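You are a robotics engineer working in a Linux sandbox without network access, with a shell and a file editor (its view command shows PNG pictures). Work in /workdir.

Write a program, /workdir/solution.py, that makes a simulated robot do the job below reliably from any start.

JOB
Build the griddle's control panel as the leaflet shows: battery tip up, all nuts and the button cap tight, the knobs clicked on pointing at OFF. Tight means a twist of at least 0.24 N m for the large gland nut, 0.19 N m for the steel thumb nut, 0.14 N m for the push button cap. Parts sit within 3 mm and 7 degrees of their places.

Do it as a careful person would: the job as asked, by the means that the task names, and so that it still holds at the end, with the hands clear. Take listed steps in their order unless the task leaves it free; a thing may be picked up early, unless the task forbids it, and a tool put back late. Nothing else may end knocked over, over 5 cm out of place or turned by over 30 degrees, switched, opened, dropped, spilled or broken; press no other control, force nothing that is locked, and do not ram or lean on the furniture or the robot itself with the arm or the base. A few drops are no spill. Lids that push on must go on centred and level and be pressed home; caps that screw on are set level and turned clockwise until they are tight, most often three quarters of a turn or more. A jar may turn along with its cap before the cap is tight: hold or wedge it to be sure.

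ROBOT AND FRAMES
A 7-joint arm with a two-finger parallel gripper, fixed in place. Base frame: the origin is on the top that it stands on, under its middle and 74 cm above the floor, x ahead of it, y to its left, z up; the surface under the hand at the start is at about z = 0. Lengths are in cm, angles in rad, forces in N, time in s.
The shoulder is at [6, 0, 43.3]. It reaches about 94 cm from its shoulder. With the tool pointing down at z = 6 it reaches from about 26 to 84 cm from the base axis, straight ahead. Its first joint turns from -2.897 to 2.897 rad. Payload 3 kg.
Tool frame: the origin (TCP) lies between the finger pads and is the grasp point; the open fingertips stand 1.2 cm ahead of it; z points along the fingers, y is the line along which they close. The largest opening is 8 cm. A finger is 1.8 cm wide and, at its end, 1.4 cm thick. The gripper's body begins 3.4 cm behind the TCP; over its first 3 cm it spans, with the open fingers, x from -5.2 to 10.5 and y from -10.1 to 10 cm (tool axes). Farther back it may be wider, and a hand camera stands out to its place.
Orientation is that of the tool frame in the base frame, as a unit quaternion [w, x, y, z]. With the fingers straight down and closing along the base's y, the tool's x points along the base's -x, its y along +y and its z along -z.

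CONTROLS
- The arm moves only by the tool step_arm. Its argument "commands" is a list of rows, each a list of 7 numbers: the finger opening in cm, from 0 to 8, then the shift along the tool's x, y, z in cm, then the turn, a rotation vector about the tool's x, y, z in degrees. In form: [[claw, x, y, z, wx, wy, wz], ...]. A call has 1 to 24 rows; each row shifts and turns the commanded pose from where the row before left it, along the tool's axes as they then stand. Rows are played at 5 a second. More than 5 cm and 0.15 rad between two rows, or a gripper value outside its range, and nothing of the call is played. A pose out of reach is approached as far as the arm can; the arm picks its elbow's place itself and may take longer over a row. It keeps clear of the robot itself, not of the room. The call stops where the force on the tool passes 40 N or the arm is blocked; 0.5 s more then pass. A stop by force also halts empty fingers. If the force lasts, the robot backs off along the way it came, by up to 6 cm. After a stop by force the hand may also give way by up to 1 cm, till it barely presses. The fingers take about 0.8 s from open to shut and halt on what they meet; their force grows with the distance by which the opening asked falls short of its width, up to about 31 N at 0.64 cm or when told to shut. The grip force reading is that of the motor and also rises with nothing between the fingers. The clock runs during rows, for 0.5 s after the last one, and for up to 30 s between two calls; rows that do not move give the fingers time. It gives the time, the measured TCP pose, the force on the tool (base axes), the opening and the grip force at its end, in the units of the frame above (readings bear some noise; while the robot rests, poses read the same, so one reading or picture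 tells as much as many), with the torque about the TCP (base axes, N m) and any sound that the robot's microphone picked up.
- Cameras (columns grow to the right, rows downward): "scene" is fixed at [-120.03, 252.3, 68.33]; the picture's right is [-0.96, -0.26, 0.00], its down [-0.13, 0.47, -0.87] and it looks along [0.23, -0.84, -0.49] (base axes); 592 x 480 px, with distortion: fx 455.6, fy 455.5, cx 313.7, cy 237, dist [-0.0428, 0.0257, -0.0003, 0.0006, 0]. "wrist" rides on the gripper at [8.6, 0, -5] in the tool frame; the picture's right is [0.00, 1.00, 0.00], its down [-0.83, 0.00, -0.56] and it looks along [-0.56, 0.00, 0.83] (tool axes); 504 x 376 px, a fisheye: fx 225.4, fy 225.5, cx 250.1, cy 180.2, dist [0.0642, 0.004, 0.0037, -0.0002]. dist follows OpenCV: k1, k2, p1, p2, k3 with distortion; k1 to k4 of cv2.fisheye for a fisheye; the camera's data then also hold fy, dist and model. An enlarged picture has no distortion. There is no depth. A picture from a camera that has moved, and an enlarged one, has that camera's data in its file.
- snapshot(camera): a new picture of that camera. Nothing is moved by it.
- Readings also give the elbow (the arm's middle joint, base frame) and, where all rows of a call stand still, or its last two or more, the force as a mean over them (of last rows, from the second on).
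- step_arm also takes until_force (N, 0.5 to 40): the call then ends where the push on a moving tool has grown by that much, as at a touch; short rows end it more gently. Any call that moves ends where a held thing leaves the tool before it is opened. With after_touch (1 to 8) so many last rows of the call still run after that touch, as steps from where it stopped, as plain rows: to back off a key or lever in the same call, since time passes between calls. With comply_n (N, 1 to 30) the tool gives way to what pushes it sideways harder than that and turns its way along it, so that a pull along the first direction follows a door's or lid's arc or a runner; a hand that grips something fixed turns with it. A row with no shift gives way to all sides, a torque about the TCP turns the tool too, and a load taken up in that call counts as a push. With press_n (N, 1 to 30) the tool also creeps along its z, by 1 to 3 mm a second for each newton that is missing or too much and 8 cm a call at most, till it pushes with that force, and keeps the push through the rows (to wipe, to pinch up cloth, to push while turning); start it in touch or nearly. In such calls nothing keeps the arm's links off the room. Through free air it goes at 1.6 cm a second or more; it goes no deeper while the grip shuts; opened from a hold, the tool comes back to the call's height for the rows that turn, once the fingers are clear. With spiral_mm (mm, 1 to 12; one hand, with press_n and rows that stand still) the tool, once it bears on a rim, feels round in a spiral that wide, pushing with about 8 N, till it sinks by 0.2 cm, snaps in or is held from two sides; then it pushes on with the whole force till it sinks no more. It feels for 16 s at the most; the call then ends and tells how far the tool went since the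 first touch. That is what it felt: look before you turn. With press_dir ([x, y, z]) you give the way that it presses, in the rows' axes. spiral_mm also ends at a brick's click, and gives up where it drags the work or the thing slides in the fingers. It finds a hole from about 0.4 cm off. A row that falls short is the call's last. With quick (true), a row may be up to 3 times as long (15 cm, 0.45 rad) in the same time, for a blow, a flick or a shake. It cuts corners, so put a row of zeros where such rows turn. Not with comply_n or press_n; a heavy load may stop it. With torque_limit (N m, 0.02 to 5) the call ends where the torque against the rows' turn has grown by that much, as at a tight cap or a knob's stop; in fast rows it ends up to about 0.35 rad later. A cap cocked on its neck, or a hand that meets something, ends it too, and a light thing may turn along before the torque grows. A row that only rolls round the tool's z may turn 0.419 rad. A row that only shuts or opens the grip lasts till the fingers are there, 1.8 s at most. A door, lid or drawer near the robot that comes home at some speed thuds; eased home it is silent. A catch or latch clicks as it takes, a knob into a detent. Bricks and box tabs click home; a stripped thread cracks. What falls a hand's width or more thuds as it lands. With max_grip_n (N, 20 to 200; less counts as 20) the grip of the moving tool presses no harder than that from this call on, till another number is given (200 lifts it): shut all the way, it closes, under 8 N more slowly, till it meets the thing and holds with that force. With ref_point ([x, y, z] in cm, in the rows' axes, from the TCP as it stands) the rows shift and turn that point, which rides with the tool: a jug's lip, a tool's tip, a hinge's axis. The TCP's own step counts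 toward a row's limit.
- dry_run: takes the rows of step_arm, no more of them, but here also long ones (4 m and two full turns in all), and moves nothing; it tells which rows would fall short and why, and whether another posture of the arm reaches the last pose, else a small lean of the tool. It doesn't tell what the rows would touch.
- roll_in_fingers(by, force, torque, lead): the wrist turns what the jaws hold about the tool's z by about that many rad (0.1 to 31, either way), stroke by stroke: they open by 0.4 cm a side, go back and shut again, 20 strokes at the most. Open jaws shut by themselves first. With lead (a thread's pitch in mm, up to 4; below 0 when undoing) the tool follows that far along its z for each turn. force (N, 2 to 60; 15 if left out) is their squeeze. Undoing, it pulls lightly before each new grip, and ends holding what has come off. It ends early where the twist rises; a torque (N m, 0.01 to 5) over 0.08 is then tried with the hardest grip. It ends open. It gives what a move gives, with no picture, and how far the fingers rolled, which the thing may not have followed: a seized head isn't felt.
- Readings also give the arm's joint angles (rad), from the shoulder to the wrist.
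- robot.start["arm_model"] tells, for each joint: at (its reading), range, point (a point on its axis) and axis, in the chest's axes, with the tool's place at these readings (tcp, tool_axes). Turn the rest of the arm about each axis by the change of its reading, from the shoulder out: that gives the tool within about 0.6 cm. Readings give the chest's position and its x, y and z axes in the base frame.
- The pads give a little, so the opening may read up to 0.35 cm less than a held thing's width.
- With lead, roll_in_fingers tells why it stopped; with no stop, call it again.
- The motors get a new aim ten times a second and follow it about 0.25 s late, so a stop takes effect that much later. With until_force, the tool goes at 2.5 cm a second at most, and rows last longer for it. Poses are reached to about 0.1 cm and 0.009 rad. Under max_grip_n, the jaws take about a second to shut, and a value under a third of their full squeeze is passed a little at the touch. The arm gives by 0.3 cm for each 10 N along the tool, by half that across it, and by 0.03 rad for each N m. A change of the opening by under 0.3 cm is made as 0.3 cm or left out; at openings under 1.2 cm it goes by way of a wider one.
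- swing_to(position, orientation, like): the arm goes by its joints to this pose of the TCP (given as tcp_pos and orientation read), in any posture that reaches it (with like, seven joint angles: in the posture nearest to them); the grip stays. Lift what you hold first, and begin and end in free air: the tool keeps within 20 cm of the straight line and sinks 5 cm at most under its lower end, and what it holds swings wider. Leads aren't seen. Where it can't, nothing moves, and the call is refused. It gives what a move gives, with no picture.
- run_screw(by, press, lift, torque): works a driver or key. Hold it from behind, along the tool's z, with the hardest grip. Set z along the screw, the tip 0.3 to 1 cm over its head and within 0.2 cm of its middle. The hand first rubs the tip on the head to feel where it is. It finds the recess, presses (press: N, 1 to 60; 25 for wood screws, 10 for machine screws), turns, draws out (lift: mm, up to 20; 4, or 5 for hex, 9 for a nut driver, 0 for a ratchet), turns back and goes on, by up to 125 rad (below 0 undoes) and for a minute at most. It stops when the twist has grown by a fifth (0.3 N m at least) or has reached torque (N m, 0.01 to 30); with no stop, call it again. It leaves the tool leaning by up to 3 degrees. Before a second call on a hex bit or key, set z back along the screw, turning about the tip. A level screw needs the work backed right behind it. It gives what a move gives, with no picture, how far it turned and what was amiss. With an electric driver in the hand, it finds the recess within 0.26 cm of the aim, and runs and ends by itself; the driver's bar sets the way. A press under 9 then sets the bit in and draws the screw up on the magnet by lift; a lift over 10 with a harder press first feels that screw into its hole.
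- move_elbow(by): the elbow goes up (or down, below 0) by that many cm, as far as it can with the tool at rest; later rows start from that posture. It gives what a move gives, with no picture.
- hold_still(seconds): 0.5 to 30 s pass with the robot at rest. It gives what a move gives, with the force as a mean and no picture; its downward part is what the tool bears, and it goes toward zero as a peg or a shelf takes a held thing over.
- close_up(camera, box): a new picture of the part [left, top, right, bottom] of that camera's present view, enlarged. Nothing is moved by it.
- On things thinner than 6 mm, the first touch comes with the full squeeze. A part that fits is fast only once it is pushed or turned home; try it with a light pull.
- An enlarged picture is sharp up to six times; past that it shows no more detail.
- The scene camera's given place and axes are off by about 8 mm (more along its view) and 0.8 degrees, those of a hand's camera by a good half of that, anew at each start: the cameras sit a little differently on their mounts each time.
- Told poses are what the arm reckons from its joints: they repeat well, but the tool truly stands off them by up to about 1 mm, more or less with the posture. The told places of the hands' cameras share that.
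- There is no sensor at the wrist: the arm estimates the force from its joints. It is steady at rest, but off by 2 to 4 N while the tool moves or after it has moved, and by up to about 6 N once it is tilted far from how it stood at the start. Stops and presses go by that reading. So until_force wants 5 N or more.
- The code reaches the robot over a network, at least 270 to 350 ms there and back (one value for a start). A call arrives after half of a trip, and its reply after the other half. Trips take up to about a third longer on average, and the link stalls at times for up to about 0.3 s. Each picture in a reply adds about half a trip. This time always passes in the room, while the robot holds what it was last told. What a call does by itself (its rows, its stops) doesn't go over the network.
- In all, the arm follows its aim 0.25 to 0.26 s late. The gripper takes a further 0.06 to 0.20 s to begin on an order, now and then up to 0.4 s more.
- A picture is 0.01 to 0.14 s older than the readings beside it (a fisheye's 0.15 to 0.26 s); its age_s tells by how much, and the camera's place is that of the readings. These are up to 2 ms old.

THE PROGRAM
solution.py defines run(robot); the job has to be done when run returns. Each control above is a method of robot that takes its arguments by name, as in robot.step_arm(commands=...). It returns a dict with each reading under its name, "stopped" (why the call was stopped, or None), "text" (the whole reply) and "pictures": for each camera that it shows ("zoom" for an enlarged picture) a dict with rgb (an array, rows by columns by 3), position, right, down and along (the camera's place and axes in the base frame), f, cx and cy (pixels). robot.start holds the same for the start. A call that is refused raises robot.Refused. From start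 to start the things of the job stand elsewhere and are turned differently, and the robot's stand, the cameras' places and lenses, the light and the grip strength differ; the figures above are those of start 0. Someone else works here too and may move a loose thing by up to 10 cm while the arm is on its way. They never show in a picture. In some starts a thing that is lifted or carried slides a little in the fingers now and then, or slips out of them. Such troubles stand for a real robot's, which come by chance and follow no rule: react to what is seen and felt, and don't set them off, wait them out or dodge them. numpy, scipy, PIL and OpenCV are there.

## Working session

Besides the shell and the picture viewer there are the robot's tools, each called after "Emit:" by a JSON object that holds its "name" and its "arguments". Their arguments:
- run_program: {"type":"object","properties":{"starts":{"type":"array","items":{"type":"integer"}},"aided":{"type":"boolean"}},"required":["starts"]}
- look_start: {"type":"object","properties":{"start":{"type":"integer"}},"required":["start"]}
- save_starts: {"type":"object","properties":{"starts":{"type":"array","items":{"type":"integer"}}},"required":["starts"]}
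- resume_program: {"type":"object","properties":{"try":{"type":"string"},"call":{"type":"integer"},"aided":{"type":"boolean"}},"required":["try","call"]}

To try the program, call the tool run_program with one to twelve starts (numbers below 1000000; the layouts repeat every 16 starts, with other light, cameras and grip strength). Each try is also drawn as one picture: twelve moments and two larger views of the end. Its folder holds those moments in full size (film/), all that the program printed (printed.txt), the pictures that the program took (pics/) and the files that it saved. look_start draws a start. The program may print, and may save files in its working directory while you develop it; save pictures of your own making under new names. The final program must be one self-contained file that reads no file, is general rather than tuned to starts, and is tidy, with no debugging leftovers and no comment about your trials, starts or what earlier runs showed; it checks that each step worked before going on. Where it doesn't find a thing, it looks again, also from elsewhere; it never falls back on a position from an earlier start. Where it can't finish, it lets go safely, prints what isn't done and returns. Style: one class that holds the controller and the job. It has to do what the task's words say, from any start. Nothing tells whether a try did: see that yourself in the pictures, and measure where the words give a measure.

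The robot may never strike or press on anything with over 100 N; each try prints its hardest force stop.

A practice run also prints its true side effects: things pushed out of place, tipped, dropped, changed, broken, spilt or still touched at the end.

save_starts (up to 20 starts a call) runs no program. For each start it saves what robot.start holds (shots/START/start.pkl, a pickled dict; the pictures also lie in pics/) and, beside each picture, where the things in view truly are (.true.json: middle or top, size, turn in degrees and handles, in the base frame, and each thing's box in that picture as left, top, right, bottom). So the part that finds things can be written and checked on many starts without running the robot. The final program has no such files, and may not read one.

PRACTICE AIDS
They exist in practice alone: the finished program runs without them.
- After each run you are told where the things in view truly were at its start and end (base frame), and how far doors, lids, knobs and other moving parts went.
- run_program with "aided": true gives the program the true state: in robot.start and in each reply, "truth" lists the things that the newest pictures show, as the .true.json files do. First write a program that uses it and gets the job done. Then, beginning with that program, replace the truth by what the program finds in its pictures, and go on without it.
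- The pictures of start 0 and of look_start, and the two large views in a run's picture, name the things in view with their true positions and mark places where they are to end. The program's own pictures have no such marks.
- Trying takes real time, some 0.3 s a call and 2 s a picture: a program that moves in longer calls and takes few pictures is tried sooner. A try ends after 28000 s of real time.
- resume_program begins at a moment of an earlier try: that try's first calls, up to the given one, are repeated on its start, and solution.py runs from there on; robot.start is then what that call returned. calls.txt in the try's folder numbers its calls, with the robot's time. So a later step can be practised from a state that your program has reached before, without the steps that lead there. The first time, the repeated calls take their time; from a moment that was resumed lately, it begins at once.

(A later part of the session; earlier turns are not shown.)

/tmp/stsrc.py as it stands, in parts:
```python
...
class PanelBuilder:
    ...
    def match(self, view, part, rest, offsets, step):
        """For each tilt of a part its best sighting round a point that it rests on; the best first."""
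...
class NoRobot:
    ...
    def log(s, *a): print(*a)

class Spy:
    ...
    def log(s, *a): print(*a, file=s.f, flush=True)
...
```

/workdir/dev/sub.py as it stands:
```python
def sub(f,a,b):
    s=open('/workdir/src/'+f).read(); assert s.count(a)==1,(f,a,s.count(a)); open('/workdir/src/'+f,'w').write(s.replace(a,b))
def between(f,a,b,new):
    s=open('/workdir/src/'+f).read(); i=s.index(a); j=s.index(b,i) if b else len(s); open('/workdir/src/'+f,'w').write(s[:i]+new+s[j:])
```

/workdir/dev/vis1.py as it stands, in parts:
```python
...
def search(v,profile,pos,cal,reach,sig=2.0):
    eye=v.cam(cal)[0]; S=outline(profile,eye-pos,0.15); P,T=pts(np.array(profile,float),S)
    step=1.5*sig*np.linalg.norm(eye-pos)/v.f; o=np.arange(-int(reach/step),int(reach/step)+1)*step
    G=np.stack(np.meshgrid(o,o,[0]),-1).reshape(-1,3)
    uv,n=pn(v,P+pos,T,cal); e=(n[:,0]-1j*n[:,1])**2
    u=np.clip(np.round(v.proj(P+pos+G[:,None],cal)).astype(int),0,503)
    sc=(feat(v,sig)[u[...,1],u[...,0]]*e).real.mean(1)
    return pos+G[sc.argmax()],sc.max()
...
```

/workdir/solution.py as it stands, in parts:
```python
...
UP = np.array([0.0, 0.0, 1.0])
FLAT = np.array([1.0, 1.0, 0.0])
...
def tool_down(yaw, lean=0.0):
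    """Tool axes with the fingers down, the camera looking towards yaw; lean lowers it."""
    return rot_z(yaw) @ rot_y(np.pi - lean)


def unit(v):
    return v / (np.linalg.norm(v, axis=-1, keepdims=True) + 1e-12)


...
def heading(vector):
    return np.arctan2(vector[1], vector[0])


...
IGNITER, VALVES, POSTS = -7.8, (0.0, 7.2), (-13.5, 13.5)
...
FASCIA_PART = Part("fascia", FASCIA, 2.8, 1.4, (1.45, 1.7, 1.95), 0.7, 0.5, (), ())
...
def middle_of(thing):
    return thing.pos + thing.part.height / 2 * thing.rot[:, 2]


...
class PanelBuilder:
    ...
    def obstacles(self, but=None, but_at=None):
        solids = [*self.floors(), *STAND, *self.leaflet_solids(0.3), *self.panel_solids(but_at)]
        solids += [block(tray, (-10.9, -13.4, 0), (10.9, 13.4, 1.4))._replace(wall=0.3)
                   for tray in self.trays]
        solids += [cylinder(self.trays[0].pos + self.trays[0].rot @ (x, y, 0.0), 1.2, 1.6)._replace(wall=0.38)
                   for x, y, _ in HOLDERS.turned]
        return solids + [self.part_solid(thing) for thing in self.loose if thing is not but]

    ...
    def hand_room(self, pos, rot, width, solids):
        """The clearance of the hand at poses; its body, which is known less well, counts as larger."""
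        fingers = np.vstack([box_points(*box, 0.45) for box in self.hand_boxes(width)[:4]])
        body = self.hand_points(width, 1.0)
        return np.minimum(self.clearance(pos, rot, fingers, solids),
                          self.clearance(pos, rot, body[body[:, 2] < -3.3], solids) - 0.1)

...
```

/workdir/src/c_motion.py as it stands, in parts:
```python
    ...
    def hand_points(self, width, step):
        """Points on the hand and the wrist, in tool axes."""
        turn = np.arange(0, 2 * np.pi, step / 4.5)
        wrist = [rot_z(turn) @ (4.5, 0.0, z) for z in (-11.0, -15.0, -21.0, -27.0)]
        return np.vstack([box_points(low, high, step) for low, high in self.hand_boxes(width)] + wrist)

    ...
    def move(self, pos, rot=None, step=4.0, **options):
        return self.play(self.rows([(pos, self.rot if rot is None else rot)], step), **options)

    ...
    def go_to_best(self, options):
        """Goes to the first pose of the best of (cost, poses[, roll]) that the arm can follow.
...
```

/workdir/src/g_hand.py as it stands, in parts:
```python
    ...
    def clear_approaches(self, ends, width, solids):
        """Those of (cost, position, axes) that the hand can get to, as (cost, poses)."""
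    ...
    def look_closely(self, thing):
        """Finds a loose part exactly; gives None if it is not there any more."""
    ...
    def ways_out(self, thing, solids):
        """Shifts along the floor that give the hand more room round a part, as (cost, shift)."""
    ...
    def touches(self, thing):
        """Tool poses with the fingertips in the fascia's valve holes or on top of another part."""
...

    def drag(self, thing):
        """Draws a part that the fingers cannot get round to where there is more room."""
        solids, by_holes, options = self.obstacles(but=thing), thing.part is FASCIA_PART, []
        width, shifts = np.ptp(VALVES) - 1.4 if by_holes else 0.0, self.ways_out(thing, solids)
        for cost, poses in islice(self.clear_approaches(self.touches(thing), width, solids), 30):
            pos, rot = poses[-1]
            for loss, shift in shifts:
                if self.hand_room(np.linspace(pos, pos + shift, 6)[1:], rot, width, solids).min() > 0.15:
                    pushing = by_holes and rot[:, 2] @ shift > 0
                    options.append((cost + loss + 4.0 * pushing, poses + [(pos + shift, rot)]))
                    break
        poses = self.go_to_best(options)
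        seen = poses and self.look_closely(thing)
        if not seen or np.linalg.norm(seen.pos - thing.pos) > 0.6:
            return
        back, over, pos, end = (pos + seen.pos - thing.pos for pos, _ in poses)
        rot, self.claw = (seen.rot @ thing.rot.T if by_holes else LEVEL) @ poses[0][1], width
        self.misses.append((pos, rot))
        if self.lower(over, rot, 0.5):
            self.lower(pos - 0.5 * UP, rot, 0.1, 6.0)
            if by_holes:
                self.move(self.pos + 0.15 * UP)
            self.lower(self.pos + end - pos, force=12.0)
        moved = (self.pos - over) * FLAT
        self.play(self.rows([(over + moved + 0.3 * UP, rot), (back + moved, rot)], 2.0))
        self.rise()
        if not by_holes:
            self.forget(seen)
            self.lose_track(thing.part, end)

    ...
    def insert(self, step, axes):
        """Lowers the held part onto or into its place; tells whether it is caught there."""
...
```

Emit:
{"name": "run_program", "arguments": {"starts": [129,132,145,180,138,150,136,137]}}

```text
start 129: the program ran to its end; ended at 1205 s after 597 calls; force stops 0; side effects: none; picture: runs/040_start129/film.png
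truly, at the start (base frame, cm): gas manifold middle [24.1, 25.6, 4.0], turned -80.0 degrees; black fascia panel middle [37.3, 25.0, 0.7], turned -92.0 degrees; brass valve spindle middle [38.0, 61.0, 4.1], turned -90.0 degrees; white seal bush middle [17.7, 55.3, 1.2], turned 140.0 degrees; chrome bezel middle [30.9, -1.4, 1.2], turned -23.0 degrees; brass valve spindle middle [38.0, 49.0, 4.1], turned -90.0 degrees; white seal bush middle [29.1, 46.9, 1.2], turned 44.0 degrees; chrome bezel middle [29.0, -9.5, 1.2], turned -90.0 degrees; red igniter battery middle [38.0, 55.0, 2.9], turned -90.0 degrees; large gland nut middle [22.4, 62.9, 1.3], turned -33.0 degrees; steel thumb nut middle [20.7, 1.5, 1.2], turned -90.0 degrees; burner knob middle [37.7, -0.5, 1.8], turned -90.0 degrees; large gland nut middle [21.9, 47.3, 1.3], turned -30.0 degrees; steel thumb nut middle [20.7, -4.7, 1.2], turned -90.0 degrees; burner knob middle [39.2, -13.5, 1.8], turned 3.0 degrees; push button cap middle [22.5, -13.8, 1.6], turned -161.0 degrees
truly, at the end (base frame, cm): gas manifold middle [24.2, 25.6, 4.0], turned -80.0 degrees; black fascia panel middle [24.0, 25.5, 6.0], turned -80.0 degrees; chrome bezel middle [24.0, 25.6, 6.8], turned 1.0 degrees; chrome bezel middle [25.2, 18.5, 6.8], turned 10.0 degrees; steel thumb nut middle [21.7, 38.9, 7.4], turned 106.0 degrees; burner knob middle [24.0, 25.6, 9.3], turned -83.0 degrees; steel thumb nut middle [26.2, 12.3, 7.4], turned 3.0 degrees; burner knob middle [25.2, 18.5, 9.3], turned -81.0 degrees; push button cap middle [22.6, 33.2, 8.1], turned 74.0 degrees; valve part tray middle [29.5, 54.9, 0.8], turned -90.0 degrees; control panel leaflet middle [56.4, 27.0, 13.3], turned -89.0 degrees; camp grill firebox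 middle [20.5, 25.8, -11.4], turned -90.0 degrees
SLIP 98 [38.08 61.02 13.41]
The control panel is built.
 spi:36 spi(2):75 bus:48 bus:38 nut:100 nut:121 bat:29 fas:45 nut:144 nut:135 cap:86 bez:37 bez:38 kno:50 kno:56 | calls 568 time 1204 cpu 133

start 132: the program ran to its end; ended at 1459 s after 715 calls; force stops 0; side effects: none; picture: runs/040_start132/film.png
truly, at the start (base frame, cm): gas manifold middle [30.3, -2.3, 4.0], turned -138.0 degrees; black fascia panel middle [42.2, -15.5, 0.7], turned -135.0 degrees; brass valve spindle middle [66.5, 12.8, 4.1], turned -135.0 degrees; white seal bush middle [57.5, 29.9, 0.8], turned -126.0 degrees; chrome bezel middle [21.1, -24.3, 1.2], turned 49.0 degrees; brass valve spindle middle [58.0, 4.3, 4.1], turned -135.0 degrees; white seal bush middle [53.1, 7.0, 1.2], turned 136.0 degrees; chrome bezel middle [9.3, -28.4, 1.2], turned -90.0 degrees; red igniter battery middle [64.1, 9.9, 2.9], turned 65.0 degrees; large gland nut middle [60.4, 22.5, 1.3], turned 18.0 degrees; steel thumb nut middle [14.2, -16.3, 1.2], turned 70.0 degrees; burner knob middle [22.8, -30.5, 1.8], turned -135.0 degrees; large gland nut middle [48.1, 12.5, 1.3], turned 176.0 degrees; steel thumb nut middle [16.2, -26.9, 1.2], turned -94.0 degrees; burner knob middle [14.3, -36.2, 1.8], turned -78.0 degrees; control panel leaflet middle [48.0, -31.3, 13.3], turned -137.0 degrees
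truly, at the end (base frame, cm): gas manifold middle [30.3, -2.5, 4.0], turned -138.0 degrees; black fascia panel middle [30.2, -2.3, 6.0], turned -138.0 degrees; chrome bezel middle [30.1, -2.3, 6.9], turned 121.0 degrees; chrome bezel middle [24.7, -7.1, 6.9], turned -18.0 degrees; steel thumb nut middle [20.1, -11.3, 7.4], turned -75.0 degrees; burner knob middle [30.1, -2.3, 9.3], turned -139.0 degrees; steel thumb nut middle [40.2, 6.7, 7.4], turned -139.0 degrees; burner knob middle [24.8, -7.1, 9.3], turned -139.0 degrees; push button cap middle [36.0, 2.9, 8.1], turned 87.0 degrees; control panel leaflet middle [48.0, -31.3, 13.3], turned -137.0 degrees; valve part tray middle [56.2, 14.5, 0.8], turned -135.0 degrees; knob tray middle [13.8, -27.9, 0.7], turned -135.0 degrees
The control panel is built.
 spi:34 spi:34 bus:40 bus:39 nut:114 nut:165 bat:34 fas(3):147 nut(2):225 nut:234 cap:80 bez:37 bez:40 kno:50 kno:48 | calls 706 time 1458 cpu 179

start 145: the program ran to its end; ended at 1223 s after 590 calls; force stops 0; side effects: none; picture: runs/040_start145/film.png
truly, at the start (base frame, cm): gas manifold middle [24.1, 25.6, 4.0], turned -80.0 degrees; black fascia panel middle [37.3, 25.0, 0.7], turned -92.0 degrees; brass valve spindle middle [38.0, 61.0, 4.1], turned -90.0 degrees; white seal bush middle [17.7, 55.3, 1.2], turned 140.0 degrees; chrome bezel middle [30.9, -1.4, 1.2], turned -23.0 degrees; brass valve spindle middle [38.0, 49.0, 4.1], turned -90.0 degrees; white seal bush middle [29.1, 46.9, 1.2], turned 44.0 degrees; chrome bezel middle [29.0, -9.5, 1.2], turned -90.0 degrees; red igniter battery middle [38.0, 55.0, 2.9], turned -90.0 degrees; large gland nut middle [22.4, 62.9, 1.3], turned -33.0 degrees; steel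 thumb nut middle [20.7, 1.5, 1.2], turned -90.0 degrees; burner knob middle [37.7, -0.5, 1.8], turned -90.0 degrees; large gland nut middle [21.9, 47.3, 1.3], turned -30.0 degrees; steel thumb nut middle [20.7, -4.7, 1.2], turned -90.0 degrees; burner knob middle [39.2, -13.5, 1.8], turned 3.0 degrees; push button cap middle [22.5, -13.8, 1.6], turned -161.0 degrees
truly, at the end (base frame, cm): gas manifold middle [24.1, 25.6, 4.0], turned -81.0 degrees; black fascia panel middle [24.0, 25.6, 6.0], turned -81.0 degrees; chrome bezel middle [23.9, 25.5, 6.8], turned 32.0 degrees; chrome bezel middle [25.1, 18.5, 6.8], turned 10.0 degrees; steel thumb nut middle [21.7, 38.9, 7.4], turned 109.0 degrees; burner knob middle [23.9, 25.6, 9.3], turned -82.0 degrees; steel thumb nut middle [26.1, 12.3, 7.4], turned 10.0 degrees; burner knob middle [25.1, 18.5, 9.3], turned -81.0 degrees; push button cap middle [22.6, 33.3, 8.1], turned 42.0 degrees; control panel leaflet middle [56.4, 27.0, 13.3], turned -89.0 degrees; valve part tray middle [29.5, 55.0, 0.8], turned -90.0 degrees; camp grill firebox middle [20.5, 25.8, -11.4], turned -90.0 degrees; knob tray middle [29.5, -5.0, 0.7], turned -90.0 degrees
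The control panel is built.
 spi:37 spi:40 bus:44 bus:41 nut:111 nut:119 bat:32 fas:46 nut:156 nut:134 cap:112 bez:40 bez:41 kno:52 kno:52 | calls 562 time 1222 cpu 120

start 180: the program ran to its end; ended at 1494 s after 687 calls; force stops 0; side effects: none; picture: runs/040_start180/film.png
truly, at the start (base frame, cm): gas manifold middle [30.3, -2.3, 4.0], turned -138.0 degrees; black fascia panel middle [42.2, -15.5, 0.7], turned -135.0 degrees; brass valve spindle middle [66.5, 12.7, 4.1], turned -135.0 degrees; white seal bush middle [57.6, 29.8, 0.8], turned -126.0 degrees; brass valve spindle middle [58.0, 4.2, 4.1], turned -135.0 degrees; white seal bush middle [53.1, 7.0, 1.2], turned 136.0 degrees; red igniter battery middle [64.1, 9.8, 2.9], turned 65.0 degrees; large gland nut middle [60.4, 22.5, 1.3], turned 18.0 degrees; large gland nut middle [48.1, 12.4, 1.3], turned 176.0 degrees; valve part tray middle [56.2, 14.5, 0.8], turned -135.0 degrees; small cooking plate middle [52.4, 21.8, -13.6], turned -135.0 degrees; camp grill knob middle [44.6, 34.7, -13.7], turned -135.0 degrees; camp grill plate tray middle [51.6, 22.6, -14.4], turned -135.0 degrees; long wind guard middle [61.7, 12.6, -11.7], turned -135.0 degrees
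truly, at the end (base frame, cm): gas manifold middle [30.3, -2.5, 4.0], turned -137.0 degrees; black fascia panel middle [30.0, -2.3, 6.0], turned -137.0 degrees; chrome bezel middle [30.0, -2.4, 6.8], turned 121.0 degrees; chrome bezel middle [24.8, -7.2, 6.8], turned -18.0 degrees; steel thumb nut middle [20.2, -11.5, 7.4], turned -69.0 degrees; burner knob middle [30.1, -2.3, 9.3], turned -139.0 degrees; steel thumb nut middle [40.0, 6.8, 7.4], turned -59.0 degrees; burner knob middle [24.8, -7.2, 9.3], turned -139.0 degrees; push button cap middle [35.8, 3.0, 8.1], turned -138.0 degrees; control panel leaflet middle [48.0, -31.3, 13.3], turned -137.0 degrees; valve part tray middle [56.2, 14.5, 0.8], turned -135.0 degrees; knob tray middle [13.8, -27.9, 0.7], turned -135.0 degrees
The control panel is built.
 spi:38 spi:38 bus(2):78 bus(2):74 nut:100 nut:148 bat:40 fas(2):108 nut(2):201 nut:219 cap:101 bez:45 bez:40 kno:55 kno:56 | calls 675 time 1493 cpu 180

start 138: the program ran to its end; ended at 1265 s after 624 calls; force stops 0; side effects: none; picture: runs/040_start138/film.png
truly, at the start (base frame, cm): gas manifold middle [24.7, -10.1, 4.0], turned -90.0 degrees; black fascia panel middle [38.9, -10.4, 0.7], turned -84.0 degrees; brass valve spindle middle [38.3, 28.4, 4.1], turned -88.0 degrees; white seal bush middle [30.7, 29.0, 1.2], turned -178.0 degrees; chrome bezel middle [28.9, -34.4, 1.2], turned -92.0 degrees; brass valve spindle middle [38.7, 16.4, 4.1], turned -88.0 degrees; white seal bush middle [33.5, 8.1, 0.8], turned -94.0 degrees; chrome bezel middle [30.6, -47.3, 1.2], turned -133.0 degrees; red igniter battery middle [41.7, 22.5, 2.9], turned -116.0 degrees; large gland nut middle [19.0, 30.4, 1.3], turned -2.0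 degrees; steel thumb nut middle [21.9, -31.9, 1.2], turned -93.0 degrees; burner knob middle [36.2, -36.7, 1.8], turned 37.0 degrees; large gland nut middle [24.2, 17.7, 1.3], turned 54.0 degrees; steel thumb nut middle [20.4, -38.3, 1.2], turned -92.0 degrees; burner knob middle [37.3, -43.6, 1.8], turned -92.0 degrees; push button cap middle [20.2, -45.0, 1.6], turned -92.0 degrees
truly, at the end (base frame, cm): gas manifold middle [24.8, -10.1, 4.0], turned -91.0 degrees; black fascia panel middle [24.5, -10.1, 6.0], turned -91.0 degrees; chrome bezel middle [24.5, -10.1, 6.8], turned 163.0 degrees; chrome bezel middle [24.4, -17.3, 6.8], turned 91.0 degrees; steel thumb nut middle [24.7, 3.4, 7.4], turned 174.0 degrees; burner knob middle [24.5, -10.1, 9.3], turned -92.0 degrees; steel thumb nut middle [24.3, -23.6, 7.4], turned 39.0 degrees; burner knob middle [24.4, -17.3, 9.3], turned -90.0 degrees; push button cap middle [24.6, -2.3, 8.1], turned 88.0 degrees; control panel leaflet middle [55.5, -10.0, 13.3], turned -90.0 degrees; knob tray middle [29.2, -38.9, 0.7], turned -92.0 degrees; valve part tray middle [30.0, 22.2, 0.8], turned -88.0 degrees
The control panel is built.
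 spi:36 spi:37 bus:37 bus:41 nut:125 nut:106 bat:36 fas(2):98 nut:204 nut:137 cap:91 bez:40 bez:39 kno:60 kno:54 | calls 610 time 1264 cpu 141

start 150: the program ran to its end; ended at 1235 s after 564 calls; force stops 2, the hardest at 40 N; side effects: none; picture: runs/040_start150/film.png
truly, at the start (base frame, cm): gas manifold middle [40.5, -23.7, 4.0], turned 179.0 degrees; black fascia panel middle [40.1, -39.2, 0.7], turned 174.0 degrees; brass valve spindle middle [76.0, -38.0, 4.1], turned 180.0 degrees; white seal bush middle [78.7, -15.1, 0.8], turned -17.0 degrees; chrome bezel middle [16.2, -25.4, 1.2], turned -17.0 degrees; brass valve spindle middle [64.0, -38.0, 4.1], turned 180.0 degrees; white seal bush middle [58.0, -37.3, 0.8], turned 2.0 degrees; red igniter battery middle [70.9, -41.3, 2.9], turned -2.0 degrees; large gland nut middle [77.5, -32.1, 1.3], turned -15.0 degrees; steel thumb nut middle [17.4, -20.2, 1.2], turned 174.0 degrees; burner knob middle [11.4, -34.9, 1.8], turned 103.0 degrees; large gland nut middle [65.9, -27.2, 1.3], turned 39.0 degrees; valve part tray middle [70.0, -29.5, 0.8], turned 180.0 degrees
truly, at the end (base frame, cm): gas manifold middle [40.5, -23.7, 4.0], turned 178.0 degrees; black fascia panel middle [40.5, -23.6, 6.0], turned 178.0 degrees; chrome bezel middle [40.5, -23.5, 6.9], turned -64.0 degrees; chrome bezel middle [33.2, -23.2, 6.9], turned 178.0 degrees; steel thumb nut middle [54.0, -23.9, 7.4], turned 45.0 degrees; burner knob middle [40.5, -23.5, 9.3], turned 177.0 degrees; steel thumb nut middle [27.0, -23.1, 7.4], turned -153.0 degrees; burner knob middle [33.3, -23.3, 9.3], turned 179.0 degrees; push button cap middle [48.3, -23.7, 8.1], turned 37.0 degrees; control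 panel leaflet middle [36.6, -55.7, 13.3], turned -179.0 degrees; valve part tray middle [70.0, -29.5, 0.8], turned 180.0 degrees; knob tray middle [10.1, -28.3, 0.7], turned 174.0 degrees
SLIP 127 [ 75.75 -18.2   12.34]
SLIP 300 [ 17.46 -20.24   9.92]
The control panel is built.
 spi:34 spi:35 bus:38 bus(2):71 nut:97 nut:100 bat:31 fas(2):97 nut(2):164 nut:135 cap:83 bez:43 bez:39 kno:47 kno(2):70 | calls 562 time 1234 cpu 166

start 136: the program ran to its end; ended at 1520 s after 479 calls; force stops 0; side effects: none; picture: runs/040_start136/film.png
truly, at the start (base frame, cm): gas manifold middle [25.4, 14.5, 4.0], turned -94.0 degrees; black fascia panel middle [38.4, 13.6, 0.7], turned -96.0 degrees; brass valve spindle middle [38.8, 52.0, 4.1], turned -93.0 degrees; white seal bush middle [41.6, 36.8, 1.2], turned 146.0 degrees; chrome bezel middle [26.1, -13.2, 1.2], turned 26.0 degrees; brass valve spindle middle [38.1, 40.0, 4.1], turned -93.0 degrees; white seal bush middle [22.1, 47.3, 1.2], turned 175.0 degrees; chrome bezel middle [29.0, -19.5, 1.2], turned -90.0 degrees; red igniter battery middle [38.4, 46.0, 2.9], turned -93.0 degrees; large gland nut middle [25.6, 54.9, 1.3], turned 86.0 degrees; steel thumb nut middle [20.7, -8.5, 1.2], turned -90.0 degrees; burner knob middle [37.1, -8.1, 1.8], turned -150.0 degrees; large gland nut middle [24.7, 42.6, 1.3], turned 129.0 degrees; steel thumb nut middle [20.7, -14.7, 1.2], turned -90.0 degrees; burner knob middle [39.1, -23.4, 1.8], turned -117.0 degrees; push button cap middle [22.5, -22.8, 1.6], turned 83.0 degrees
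truly, at the end (base frame, cm): gas manifold middle [25.4, 14.5, 4.0], turned -94.0 degrees; black fascia panel middle [38.4, 13.6, 0.7], turned -96.0 degrees; brass valve spindle middle [24.6, 7.3, 5.5], turned 98.0 degrees; white seal bush middle [38.8, 31.0, 0.8], turned 79.0 degrees; chrome bezel middle [26.1, -13.2, 1.2], turned 26.0 degrees; brass valve spindle middle [25.2, 14.5, 5.5], turned 38.0 degrees; white seal bush middle [25.1, 14.5, 4.6], turned 20.0 degrees; chrome bezel middle [29.0, -19.5, 1.2], turned -90.0 degrees; red igniter battery middle [38.4, 45.9, 2.9], turned -94.0 degrees; large gland nut middle [25.6, 54.9, 1.3], turned 86.0 degrees; steel thumb nut middle [20.7, -8.5, 1.2], turned -90.0 degrees; burner knob middle [37.1, -8.1, 1.8], turned -150.0 degrees; large gland nut middle [24.7, 42.5, 1.3], turned 128.0 degrees; steel thumb nut middle [20.7, -14.7, 1.2], turned -90.0 degrees; burner knob middle [39.1, -23.4, 1.8], turned -117.0 degrees; push button cap middle [22.5, -22.8, 1.6], turned 83.0 degrees
SLIP 102 [40.72 32.66 13.45]
Stopped: the seal bush could not be fitted.
Not done: seal bush, gland nut, gland nut, battery, fascia, thumb nut, thumb nut, button cap, bezel, bezel, knob, knob.
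 spi:35 spi:36 bus(4):220 bus(20):1090 | calls 474 time 1519 cpu 637

start 137: the program ran to its end; ended at 1513 s after 691 calls; force stops 0; side effects: none; picture: runs/040_start137/film.png
truly, at the start (base frame, cm): gas manifold middle [38.5, 6.0, 4.0], turned -135.0 degrees; black fascia panel middle [49.5, -5.2, 0.7], turned -136.0 degrees; brass valve spindle middle [73.5, 19.8, 4.1], turned -135.0 degrees; white seal bush middle [69.1, 29.0, 1.2], turned -40.0 degrees; brass valve spindle middle [65.0, 11.3, 4.1], turned -135.0 degrees; white seal bush middle [60.5, 24.8, 1.2], turned -163.0 degrees; red igniter battery middle [69.3, 15.6, 2.9], turned -135.0 degrees; large gland nut middle [56.8, 31.1, 1.3], turned 19.0 degrees; steel thumb nut middle [29.8, -17.0, 1.2], turned -56.0 degrees; large gland nut middle [55.2, 17.5, 1.3], turned -154.0 degrees; valve part tray middle [63.3, 21.6, 0.8], turned -135.0 degrees; small grease cup middle [43.0, 33.1, -13.3], turned -135.0 degrees; small cooking plate middle [59.5, 28.9, -13.6], turned -135.0 degrees
truly, at the end (base frame, cm): gas manifold middle [38.5, 6.0, 4.0], turned -135.0 degrees; black fascia panel middle [38.3, 6.2, 6.0], turned -135.0 degrees; chrome bezel middle [38.3, 6.2, 6.9], turned 146.0 degrees; chrome bezel middle [33.2, 1.1, 6.9], turned 17.0 degrees; steel thumb nut middle [47.9, 15.7, 7.4], turned 79.0 degrees; burner knob middle [38.3, 6.2, 9.3], turned -136.0 degrees; steel thumb nut middle [28.8, -3.4, 7.4], turned -163.0 degrees; burner knob middle [33.2, 1.1, 9.3], turned -136.0 degrees; push button cap middle [43.9, 11.7, 8.1], turned 155.0 degrees; control panel leaflet middle [60.3, -18.4, 13.3], turned -137.0 degrees; valve part tray middle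 [63.2, 21.6, 0.8], turned -135.0 degrees; camp grill firebox middle [36.3, 7.3, -11.4], turned -135.0 degrees
SLIP 137 [70.51 20.36 13.61]
SLIP 395 [ 16.49 -20.63  12.  ]
The control panel is built.
 spi:33 spi:37 bus:38 bus(2):82 nut:111 nut:129 bat:29 fas(2):101 nut:140 nut(4):330 cap:87 bez:40 bez(2):80 kno:58 kno:48 | calls 669 time 1513 cpu 238
```

```bash
cd /workdir; rm -rf /tmp/src_040; cp -r src /tmp/src_040; n=$(grep -n "^SLIP" runs/040_start136/log.txt | head -1 | cut -d: -f1); sed -n "$((n-3)),$((n+175))p" runs/040_start136/log.txt | grep -v "spot \|swing\|check_panel\|locate station\|locate TRAY\|look_at_\|< try_step\|> examine\|LIE \|> insert\|< line_up  " | cut -c1-150
```

```text
  #101 t228 swin  > 40.73 32.72 13.47 F 0 -2 1.9 Tz -0.12 w0.00 STOP  thing left the tool; the commanded pose is now the  
  #102 t230 hold secon=1.0 > 40.75 32.76 13.44 F 1 -2 3.1 Tz -0.12 w0.00  
SLIP at [40.72 32.66 13.45]
  #103 t232 step 1r c2.6 [0.00 0.00 0.00 0d] > 40.75 32.76 13.44 F 1 -2 3.1 Tz -0.13 w2.59  
> try_step ('seal bush', 0.0) 
   stock: fascia [38.2 13.5 -0. ]; seal bush [22.1 47.2  0.4]; gland nut [24.7 42.5  0.4]; gland nut [25.6 54.9  0.4]; battery [38.5 45.8  0.4]
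     lie BUSH v109 s0.69 43.80 30.40 0.67 d -0.00 -0.06 -0.17 yaw -8.4 tilt 92.9
< examine True cpu 7.8 
> take ('seal bush', array([42.22, 30.63,  0.59])) ('seal bush', 0.0)
> drag ('seal bush', array([42.22, 30.63,  0.59]))
     locate BUSH v114 s0.70 42.18 30.63 0.62 d -0.04 -0.00 0.03 yaw 171.6 tilt 87.1
  #115 t272 step until=7.0 14r c0.0 [-0.04 -0.03 6.88 0d] > 42.59 31.11 4.37 F -0 -1 2.8 Tz 0.05 w0.00  
  #116 t276 step until=6.0 23r c0.0 [-0.02 -0.04 2.27 -0d] > 42.62 31.11 2.79 F -1 -2 3.7 Tz 0.15 w0.00 STOP in row 18: the force on the tool changed 
  #117 t282 step until=12.0 24r c0.0 [6.47 -3.09 0.01 0d] > 35.43 30.62 2.78 F 1 2 1.5 Tz -0.12 w0.00  
  #118 t284 step until=12.0 5r c0.0 [1.35 -0.64 0.00 0d] > 33.95 30.53 2.77 F -0 -1 2.9 Tz 0.02 w0.00  
  #119 t286 step 5r c0.0 [0.00 0.00 -8.44 0d] > 33.82 30.50 11.19 F -0 -3 0.8 Tz -0.09 w0.00  
< drag None cpu 5.9 
< take False cpu 14.9 
> try_step ('seal bush', 0.0) 
   stock: fascia [38.2 13.5 -0. ]; seal bush [22.1 47.2  0.4]; gland nut [24.7 42.5  0.4]; gland nut [25.6 54.9  0.4]; battery [38.5 45.8  0.4]
     SUSPECTS seal bush 123 [[43.2, 30.5, 0.7], [30.8, 17.3, 1.8], [23.1, 16.0, 2.2], [30.6, 15.2, 0.7]]
     lie BUSH v125 s0.71 43.67 30.39 0.70 d -0.30 0.01 0.04 yaw 171.6 tilt 84.8
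< examine True cpu 7.2 
> take ('seal bush', array([43.67, 30.39,  0.7 ])) ('seal bush', 0.0)
> drag ('seal bush', array([43.67, 30.39,  0.7 ]))
     locate BUSH v131 s0.61 43.78 30.39 0.53 d 0.11 -0.00 -0.16 yaw 171.6 tilt 84.8
  #132 t342 step until=7.0 14r c0.0 [-0.03 0.03 6.77 -0d] > 42.38 30.61 4.48 F 1 -3 3.5 Tz 0.04 w0.00  
  #133 t346 step until=6.0 23r c0.0 [-0.02 0.02 2.21 -0d] > 42.41 30.67 2.77 F -1 -1 3.7 Tz 0.03 w0.00 STOP in row 20: the force on the tool changed b
  #134 t352 step until=12.0 24r c0.0 [7.00 0.49 0.04 0d] > 35.47 31.11 2.81 F 3 2 1.6 Tz -0.16 w0.00  
  #135 t353 step until=12.0 2r c0.0 [0.58 0.04 0.00 0d] > 34.87 31.16 2.77 F 2 -1 1.4 Tz -0.03 w0.00  
  #136 t355 step 5r c0.0 [0.01 -0.01 -8.44 -0d] > 34.85 31.06 11.19 F 0 -3 -0.6 Tz 0.00 w0.00  
< drag None cpu 5.5 
< take False cpu 14.9 
> try_step ('seal bush', 0.0) 
   stock: fascia [38.2 13.5 -0. ]; seal bush [22.1 47.2  0.4]; gland nut [24.7 42.5  0.4]; gland nut [25.6 54.9  0.4]; battery [38.4 45.9  0.4]
     SUSPECTS seal bush 140 [[42.9, 30.6, 0.6], [30.9, 17.0, 1.9], [28.0, 15.8, 2.2], [38.2, 20.8, 0.7]]
     lie BUSH v142 s0.54 43.35 30.50 0.58 d -0.29 0.03 0.14 yaw 171.9 tilt 81.9
     locate BUSH v149 s0.53 43.31 30.40 0.56 d -0.04 -0.10 -0.03 yaw 171.9 tilt 81.9
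< examine True cpu 7.6 
> take ('seal bush', array([22.12, 47.23,  0.4 ])) ('seal bush', 0.0)
     locate BUSH v152 s0.78 22.08 47.29 0.40 d -0.04 0.06 0.00 yaw -0.0 tilt 0.0
  #153 t401 step until=7.0 14r c2.6 [0.01 0.08 6.87 -0d] > 22.11 47.36 4.39 F -0 -2 0.3 Tz 0.00 w2.59  
  #154 t403 step until=7.0 6r c2.6 [0.04 -0.01 1.77 0d] > 21.96 47.45 2.51 F 0 -3 2.7 Tz -0.03 w2.59  
  #155 t404 step 1r c0.0 [0.00 0.00 0.00 0d] > 21.97 47.44 2.51 F 0 -3 2.8 Tz -0.04 w1.49  
  #156 t406 step 5r c0.0 [-0.07 -0.12 -9.65 0d] > 22.06 47.27 12.27 F 0 -1 -0.2 Tz -0.18 w1.49  
< take True cpu 1.2 ('held', array([-0.07, -0.1 ,  2.1 ]), array([ 0., -0., -1.]))
> line_up ('seal bush', 0.0)
     locate BUSH v161 s0.57 25.22 14.29 12.48 d 0.09 -0.11 0.00 yaw -154.2 tilt 0.6
     fit BUSH v161 s0.56 25.21 14.28 12.48 d -0.01 -0.01 -0.00 yaw -154.2 tilt 0.8
  #163 t417 step until=12.0 6r c0.0 [0.01 -0.12 2.78 -0d] > 25.19 14.58 11.83 F 0 -2 3.7 Tz 0.00 w1.49  
  #164 t423 step until=7.0 24r c0.0 [-0.08 0.08 5.98 0d] > 25.20 14.56 5.92 F 1 -5 4.4 Tz -0.07 w1.49  
  #165 t424 step until=7.0 1r c0.0 [-0.00 0.00 0.25 0d] > 25.19 14.55 5.92 F 1 -2 3.1 Tz 0.06 w1.49 STOP in row 1: the force on the tool changed by as
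< insert True cpu 0.0 ('held', array([-0.08,  0.04,  2.1 ]), array([ 0.02, -0.01, -1.  ]))
  #166 t425 step 1r c2.6 [0.00 0.00 0.00 0d] > 25.17 14.65 5.89 F 1 -1 2.7 Tz -0.01 w2.59  
  #167 t427 step 3r c2.6 [0.07 -0.07 -6.00 0d] > 25.14 14.66 11.88 F 0 -1 -1.4 Tz -0.08 w2.59  
> finish ('seal bush', 0.0)
< finish True cpu 0.1 
CHECKPOINT 168 before seal bush
> try_step ('seal bush', 7.2) 
   stock: fascia [38.2 13.5 -0. ]; seal bush [43.4 30.5  0.6]; gland nut [24.7 42.4  0.4]; gland nut [25.6 54.8  0.4]; battery [38.5 45.8  0.4]
> take ('seal bush', array([43.35, 30.5 ,  0.58])) ('seal bush', 7.2)
> drag ('seal bush', array([43.35, 30.5 ,  0.58]))
     locate BUSH v173 s0.51 43.33 30.43 0.71 d -0.02 -0.07 0.13 yaw 171.9 tilt 81.9
  #174 t453 step until=7.0 14r c0.0 [-0.07 0.01 6.77 -0d] > 41.27 31.28 4.47 F -1 -2 2.7 Tz -0.01 w0.00  
  #175 t458 step until=6.0 23r c0.0 [0.02 -0.03 2.24 -0d] > 41.34 31.36 2.77 F -0 -0 1.8 Tz -0.24 w0.00 STOP in row 22: the force on the tool changed 
  #176 t464 step until=12.0 24r c0.0 [7.00 0.49 -0.02 0d] > 34.30 31.73 2.77 F 2 -1 0.5 Tz -0.09 w0.00  
  #177 t465 step until=12.0 2r c0.0 [0.58 0.04 -0.00 0d] > 33.79 31.83 2.75 F 1 0 -0.6 Tz -0.07 w0.00  
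  #178 t467 step 5r c0.0 [-0.01 0.01 -8.46 -0d] > 33.77 31.77 11.19 F 1 -2 0.8 Tz -0.08 w0.00  
< drag None cpu 5.6 
< take False cpu 14.7 
> try_step ('seal bush', 7.2) 
   stock: fascia [38.2 13.5 -0. ]; gland nut [24.7 42.5  0.4]; gland nut [25.6 54.8  0.4]; battery [38.5 45.8  0.4]
     SUSPECTS seal bush 182 [[42.8, 30.5, 0.7], [30.8, 17.4, 1.8], [28.1, 15.9, 2.2], [36.1, 9.3, 0.7]]
     lie BUSH v184 s0.69 43.23 30.41 0.79 d -0.32 0.01 0.09 yaw -8.3 tilt 93.5
< examine True cpu 6.7 
> take ('seal bush', array([41.66, 30.67,  0.7 ])) ('seal bush', 7.2)
> drag ('seal bush', array([41.66, 30.67,  0.7 ]))
     locate BUSH v189 s0.73 41.78 30.68 0.57 d 0.12 0.01 -0.13 yaw 171.7 tilt 86.5
  #190 t512 step until=7.0 14r c0.0 [-0.00 -0.03 6.83 0d] > 43.08 31.41 4.39 F 0 -0 2.7 Tz -0.02 w0.00  
  #191 t517 step until=6.0 22r c0.0 [-0.00 -0.02 2.17 -0d] > 43.09 31.40 2.77 F 1 -2 4.1 Tz -0.18 w0.00 STOP in row 19: the force on the tool changed 
  #192 t522 step until=12.0 24r c0.0 [7.00 0.46 -0.01 0d] > 36.12 31.89 2.78 F 2 -2 1.4 Tz -0.08 w0.00  
  #193 t524 step until=12.0 2r c0.0 [0.58 0.04 -0.00 0d] > 35.58 31.93 2.74 F 1 -2 1.2 Tz 0.00 w0.00  
  #194 t526 step 5r c0.0 [-0.00 0.00 -8.47 -0d] > 35.53 31.88 11.21 F -1 -1 -0.6 Tz -0.15 w0.00  
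< drag None cpu 4.9 
< take False cpu 14.3 
> try_step ('seal bush', 7.2) 
   stock: fascia [38.2 13.5 -0. ]; gland nut [24.7 42.5  0.4]; gland nut [25.6 54.9  0.4]; battery [38.4 45.8  0.4]
     SUSPECTS seal bush 198 [[42.6, 30.5, 0.6], [27.3, 28.4, 1.8], [41.8, 8.8, 0.6], [28.1, 15.9, 2.2]]
     lie BUSH v200 s0.68 43.18 30.42 0.81 d -0.22 0.02 0.20 yaw -8.0 tilt 92.6
< examine True cpu 5.9 
> take ('seal bush', array([41.61, 30.68,  0.74])) ('seal bush', 7.2)
> drag ('seal bush', array([41.61, 30.68,  0.74]))
     locate BUSH v206 s0.64 41.68 30.69 0.69 d 0.07 0.00 -0.05 yaw 172.0 tilt 87.4
  #207 t572 step until=7.0 14r c0.0 [-0.04 -0.03 6.91 0d] > 42.60 30.53 4.71 F -1 -2 2.6 Tz 0.03 w0.00  
  #208 t578 step until=6.0 23r c0.0 [0.72 0.03 2.15 -0d] > 42.56 30.57 2.97 F 1 -2 3.2 Tz -0.05 w0.00 STOP in row 21: the force on the tool changed by
```

```bash
cd /workdir && cat > dev/drags.py <<'E'
import glob,re,sys,numpy as np
np.set_printoptions(precision=1,suppress=True)
for f in sorted(g for p in sys.argv[1:] for g in glob.glob('/workdir/runs/%s*/log.txt'%p)):
    L=open(f).read().splitlines(); out=[]
    for i,l in enumerate(L):
        m=re.match(r"> drag \('([^']+)'",l)
        if not m or m[1]=='fascia': continue
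        j=i
        while not L[j].startswith('< drag'): j+=1
        P=[np.array([float(x) for x in re.search(r'> (\S+) (\S+) (\S+) F',k).groups()]) for k in L[i:j] if ' step ' in k]
        loc=[re.search(r' s\S+ (\S+) (\S+) (\S+) d.*yaw (\S+) tilt (\S+)',k) for k in L[i:j] if 'locate' in k]
        if len(P)<3: out.append(m[1][:5]+':none'); continue
        x,y,z,yaw,tilt=map(float,loc[0].groups()); H={'seal bush':1.6,'gland nut':1.8,'thumb nut':1.5,'bezel':1.5,'knob':2.8,'button cap':2.4,'battery':5.05,'valve spindle':7.4}[m[1]]
        def mid(x,y,z,yaw,tilt): return np.array([x,y])
        nxt=[k for k in L[j:j+120] if k.startswith("> take ('%s'"%m[1])]
        q=np.array([float(v) for v in re.search(r'array\(\[([^\]]*)',nxt[0])[1].split(',')])[:2] if nxt else np.array([np.nan]*2)
        out.append('%s t%.0f %.1f>%.1f'%(m[1][:5],tilt,np.linalg.norm((P[-2]-P[1])[:2]),np.linalg.norm(q-(x,y))))
    if out: print(f.split('/')[-2],'; '.join(out))
E
python dev/drags.py 02[5-9] 03 04 | cut -c1-420
```

```text
030_start11 bezel t10 0.0>0.2; bezel:none; bezel:none; bezel:none; bezel:none; bezel:none; bezel:none; bezel:none; bezel:none; thumb:none; thumb:none; thumb:none; thumb:none; thumb:none; thumb:none; thumb:none; thumb:none; thumb:none
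030_start3 valve:none; valve:none; valve:none; valve:none; valve:none; valve:none; valve:none; valve:none; valve:none; gland t180 2.2>0.2
030_start6 thumb t47 4.5>3.7; thumb t179 0.0>0.1; thumb t180 0.0>0.2; thumb t179 0.0>nan
030_start8 seal :none; seal :none; seal :none; seal :none; seal :none; seal :none; seal :none; seal :none; seal :none; knob t0 4.3>nan
031_start12 valve:none; valve:none; valve:none
031_start5 gland t88 7.8>0.1; gland t89 8.7>0.1; gland t89 8.7>0.1; gland t89 8.8>1.3; thumb:none
031_start9 valve t106 2.8>3.7; valve t94 2.8>2.6; valve t93 1.7>0.7; valve:none; valve:none; valve:none; valve:none; valve:none
032_start103 knob:none; knob:none; knob:none
033_start1 valve t94 2.6>1.0
033_start10 seal :none; seal :none; seal :none; seal :none; seal :none; seal :none; seal :none; seal :none; seal :none; seal :none; seal :none; seal :none; seal :none; seal :none; seal :none; seal :none; seal :none; seal :none
033_start15 knob t94 6.5>1.0
033_start4 valve:none; valve:none; valve:none; valve:none; valve:none; valve:none; valve:none; valve:none; valve:none; valve:none; valve:none; valve:none; valve:none; valve:none; valve:none; valve:none; valve:none; valve:none; valve:none; valve:none
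035_start4 valve:none
040_start136 seal  t87 8.7>1.5; seal  t85 7.6>27.4; seal  t82 7.6>1.7; seal  t86 7.5>0.2; seal  t87 7.7>0.2; seal  t88 2.0>0.3; seal  t86 7.6>0.4; seal  t88 6.5>0.2; seal  t87 6.6>0.6; seal  t87 6.6>0.2; seal  t89 6.6>1.2; seal  t85 6.8>1.7; seal  t87 5.8>0.7; seal  t88 4.6>0.1; seal  t87 4.7>1.5; seal  t88 4.7>0.1; seal  t89 4.6>1.7; seal  t88 4.7>0.2; seal  t88 5.6>1.4; seal  t90 4.7>2.0; seal  t88 4.6>1.5; seal  t
```

```bash
cd /workdir && python - <<'E'
import sys; sys.path.insert(0,'dev')
from sub import sub, between
between('g_hand.py','    def drag(self, thing):','        seen = poses and self.look_closely(thing)','''    def pushes(self, thing, way):
        """Tool poses with the shut fingers low behind a part that is to go one way."""
        skin, ends = thing.pos + self.skin(thing.part) @ thing.rot.T, []
        for turn, lean, gap in product(range(4), (0.0, -0.3, 0.3, -0.6), (0.35, 0.9)):
            rot = tool_down(heading(way) + turn * np.pi / 2, lean)
            hand = self.hand_points(0.0, 1.0) @ rot.T
            pos = (middle_of(thing) - 0.6 * rot[:, 2]) * FLAT + (skin.min(0)[2] + gap - hand.min(0)[2]) * UP
            low = pos + hand[pos[2] + hand[:, 2] < skin.max(0)[2] + 0.2]
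            pos = pos - ((low @ way).max() - (skin @ way).min() + 0.25) * way
            ends.append((4.0 * abs(lean) + turn % 2 + gap + self.variety * self.dice.random(), pos, rot))
        return sorted(ends, key=lambda end: end[0])

    def strokes(self, starts, shifts, width, solids):
        """Ways down to a start and on by the first shift that there is room for, as (cost, poses)."""
        for cost, poses in islice(self.clear_approaches(starts, width, solids), 30):
            pos, rot = poses[-1]
            for loss, shift in shifts:
                if self.hand_room(np.linspace(pos, pos + shift, 6)[1:], rot, width, solids).min() > 0.15:
                    digs_in = width > 0 and rot[:, 2] @ shift > 0
                    yield cost + loss + 4.0 * digs_in, poses + [(pos + shift, rot)]
                    break

    def drag(self, thing):
        """Pushes a part that the fingers cannot get round to where there is more room, or draws it there."""
        solids, by_holes, options = self.obstacles(but=thing), thing.part is FASCIA_PART, []
        width, shifts = np.ptp(VALVES) - 1.4 if by_holes else 0.0, self.ways_out(thing, solids)
        for loss, shift in () if by_holes else shifts:
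            options += islice(self.strokes(self.pushes(thing, unit(shift)), [(loss, shift)], 0.0, solids), 4)
        pushing = self.go_to_best(options)
        poses = pushing or self.go_to_best(list(self.strokes(self.touches(thing), shifts, width, solids)))
''')
sub('g_hand.py','''            if by_holes:
                self.move(self.pos + 0.15 * UP)
''','''            if by_holes or pushing:
                self.move(self.pos + 0.15 * UP)
''')
E
sed -n '/def go_to_best/,/^$/p' src/c_motion.py; grep -n -B1 "def hand_points" src/c_motion.py; python build.py final && python dev/unused.py && awk 'length>110' solution.py; python build.py dev/one.py 040_start136 168
```

```text
    def go_to_best(self, options):
        """Goes to the first pose of the best of (cost, poses[, roll]) that the arm can follow.

85-
86:    def hand_points(self, width, step):
2050 lines
never read set()
never set set()
2189 lines
```

Emit:
{"name": "resume_program", "arguments": {"try": "040_start136", "call": 168}}

```text
start 136: the program ran to its end; ended at 614 s after 81 calls; force stops 0; side effects: none; picture: runs/041_start136/film.png
truly, at the start (base frame, cm): gas manifold middle [25.4, 14.5, 4.0], turned -94.0 degrees; black fascia panel middle [38.4, 13.6, 0.7], turned -96.0 degrees; brass valve spindle middle [38.8, 52.0, 4.1], turned -93.0 degrees; white seal bush middle [41.6, 36.8, 1.2], turned 146.0 degrees; chrome bezel middle [26.1, -13.2, 1.2], turned 26.0 degrees; brass valve spindle middle [38.1, 40.0, 4.1], turned -93.0 degrees; white seal bush middle [22.1, 47.3, 1.2], turned 175.0 degrees; chrome bezel middle [29.0, -19.5, 1.2], turned -90.0 degrees; red igniter battery middle [38.4, 46.0, 2.9], turned -93.0 degrees; large gland nut middle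 [25.6, 54.9, 1.3], turned 86.0 degrees; steel thumb nut middle [20.7, -8.5, 1.2], turned -90.0 degrees; burner knob middle [37.1, -8.1, 1.8], turned -150.0 degrees; large gland nut middle [24.7, 42.6, 1.3], turned 129.0 degrees; steel thumb nut middle [20.7, -14.7, 1.2], turned -90.0 degrees; burner knob middle [39.1, -23.4, 1.8], turned -117.0 degrees; push button cap middle [22.5, -22.8, 1.6], turned 83.0 degrees
truly, at the end (base frame, cm): gas manifold middle [25.1, 14.5, 4.0], turned -93.0 degrees; black fascia panel middle [38.4, 13.6, 0.7], turned -96.0 degrees; brass valve spindle middle [24.5, 7.3, 5.5], turned 100.0 degrees; white seal bush middle [24.6, 7.3, 4.6], turned -174.0 degrees; chrome bezel middle [26.1, -13.2, 1.2], turned 26.0 degrees; brass valve spindle middle [24.9, 14.5, 5.5], turned 39.0 degrees; white seal bush middle [29.2, 21.7, 2.0], turned 166.0 degrees; chrome bezel middle [29.0, -19.5, 1.2], turned -90.0 degrees; large gland nut middle [25.6, 54.9, 1.3], turned 86.0 degrees; steel thumb nut middle [20.7, -8.5, 1.2], turned -90.0 degrees; burner knob middle [37.1, -8.1, 1.8], turned -150.0 degrees; large gland nut middle [24.7, 42.6, 1.3], turned 128.0 degrees; steel thumb nut middle [20.7, -14.7, 1.2], turned -90.0 degrees; burner knob middle [39.1, -23.4, 1.8], turned -117.0 degrees; push button cap middle [22.5, -22.8, 1.6], turned 83.0 degrees; knob tray middle [29.5, -15.0, 0.7], turned -90.0 degrees
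 spi:35 spi:36 bus(4):220 bus(4):613 | calls 249 time 613 cpu 51
```

```bash
cd /workdir; ls runs | tail -5; ls runs/041_start136; wc -l runs/041_start136/log.txt; wc -l src/*; cat runs/041_start136/printed.txt | tail -40
```

```text
040_start138
040_start145
040_start150
040_start180
041_start136
c168.pkl
calls.txt
film
film.png
fits.pkl
log.txt
pics
printed.txt
solution.py
v170.pkl
v173.pkl
v175.pkl
v177.pkl
v179.pkl
v181.pkl
v183.pkl
v187.pkl
v201.pkl
v203.pkl
v205.pkl
v207.pkl
v211.pkl
v224.pkl
v226.pkl
v228.pkl
v230.pkl
v233.pkl
v241.pkl
v242.pkl
v249.pkl
135 runs/041_start136/log.txt
   103 src/a_head.py
    75 src/a_shapes.py
    75 src/a_steps.py
    17 src/b_class.py
   268 src/c_motion.py
   230 src/d_vision.py
   100 src/e_world.py
   268 src/f_look.py
   197 src/f_search.py
   607 src/g_hand.py
   106 src/h_job.py
     4 src/z_run.py
  2050 total
 spi:35 spi:36 bus(4):220 bus(4):613 | calls 249 time 613 cpu 51
```

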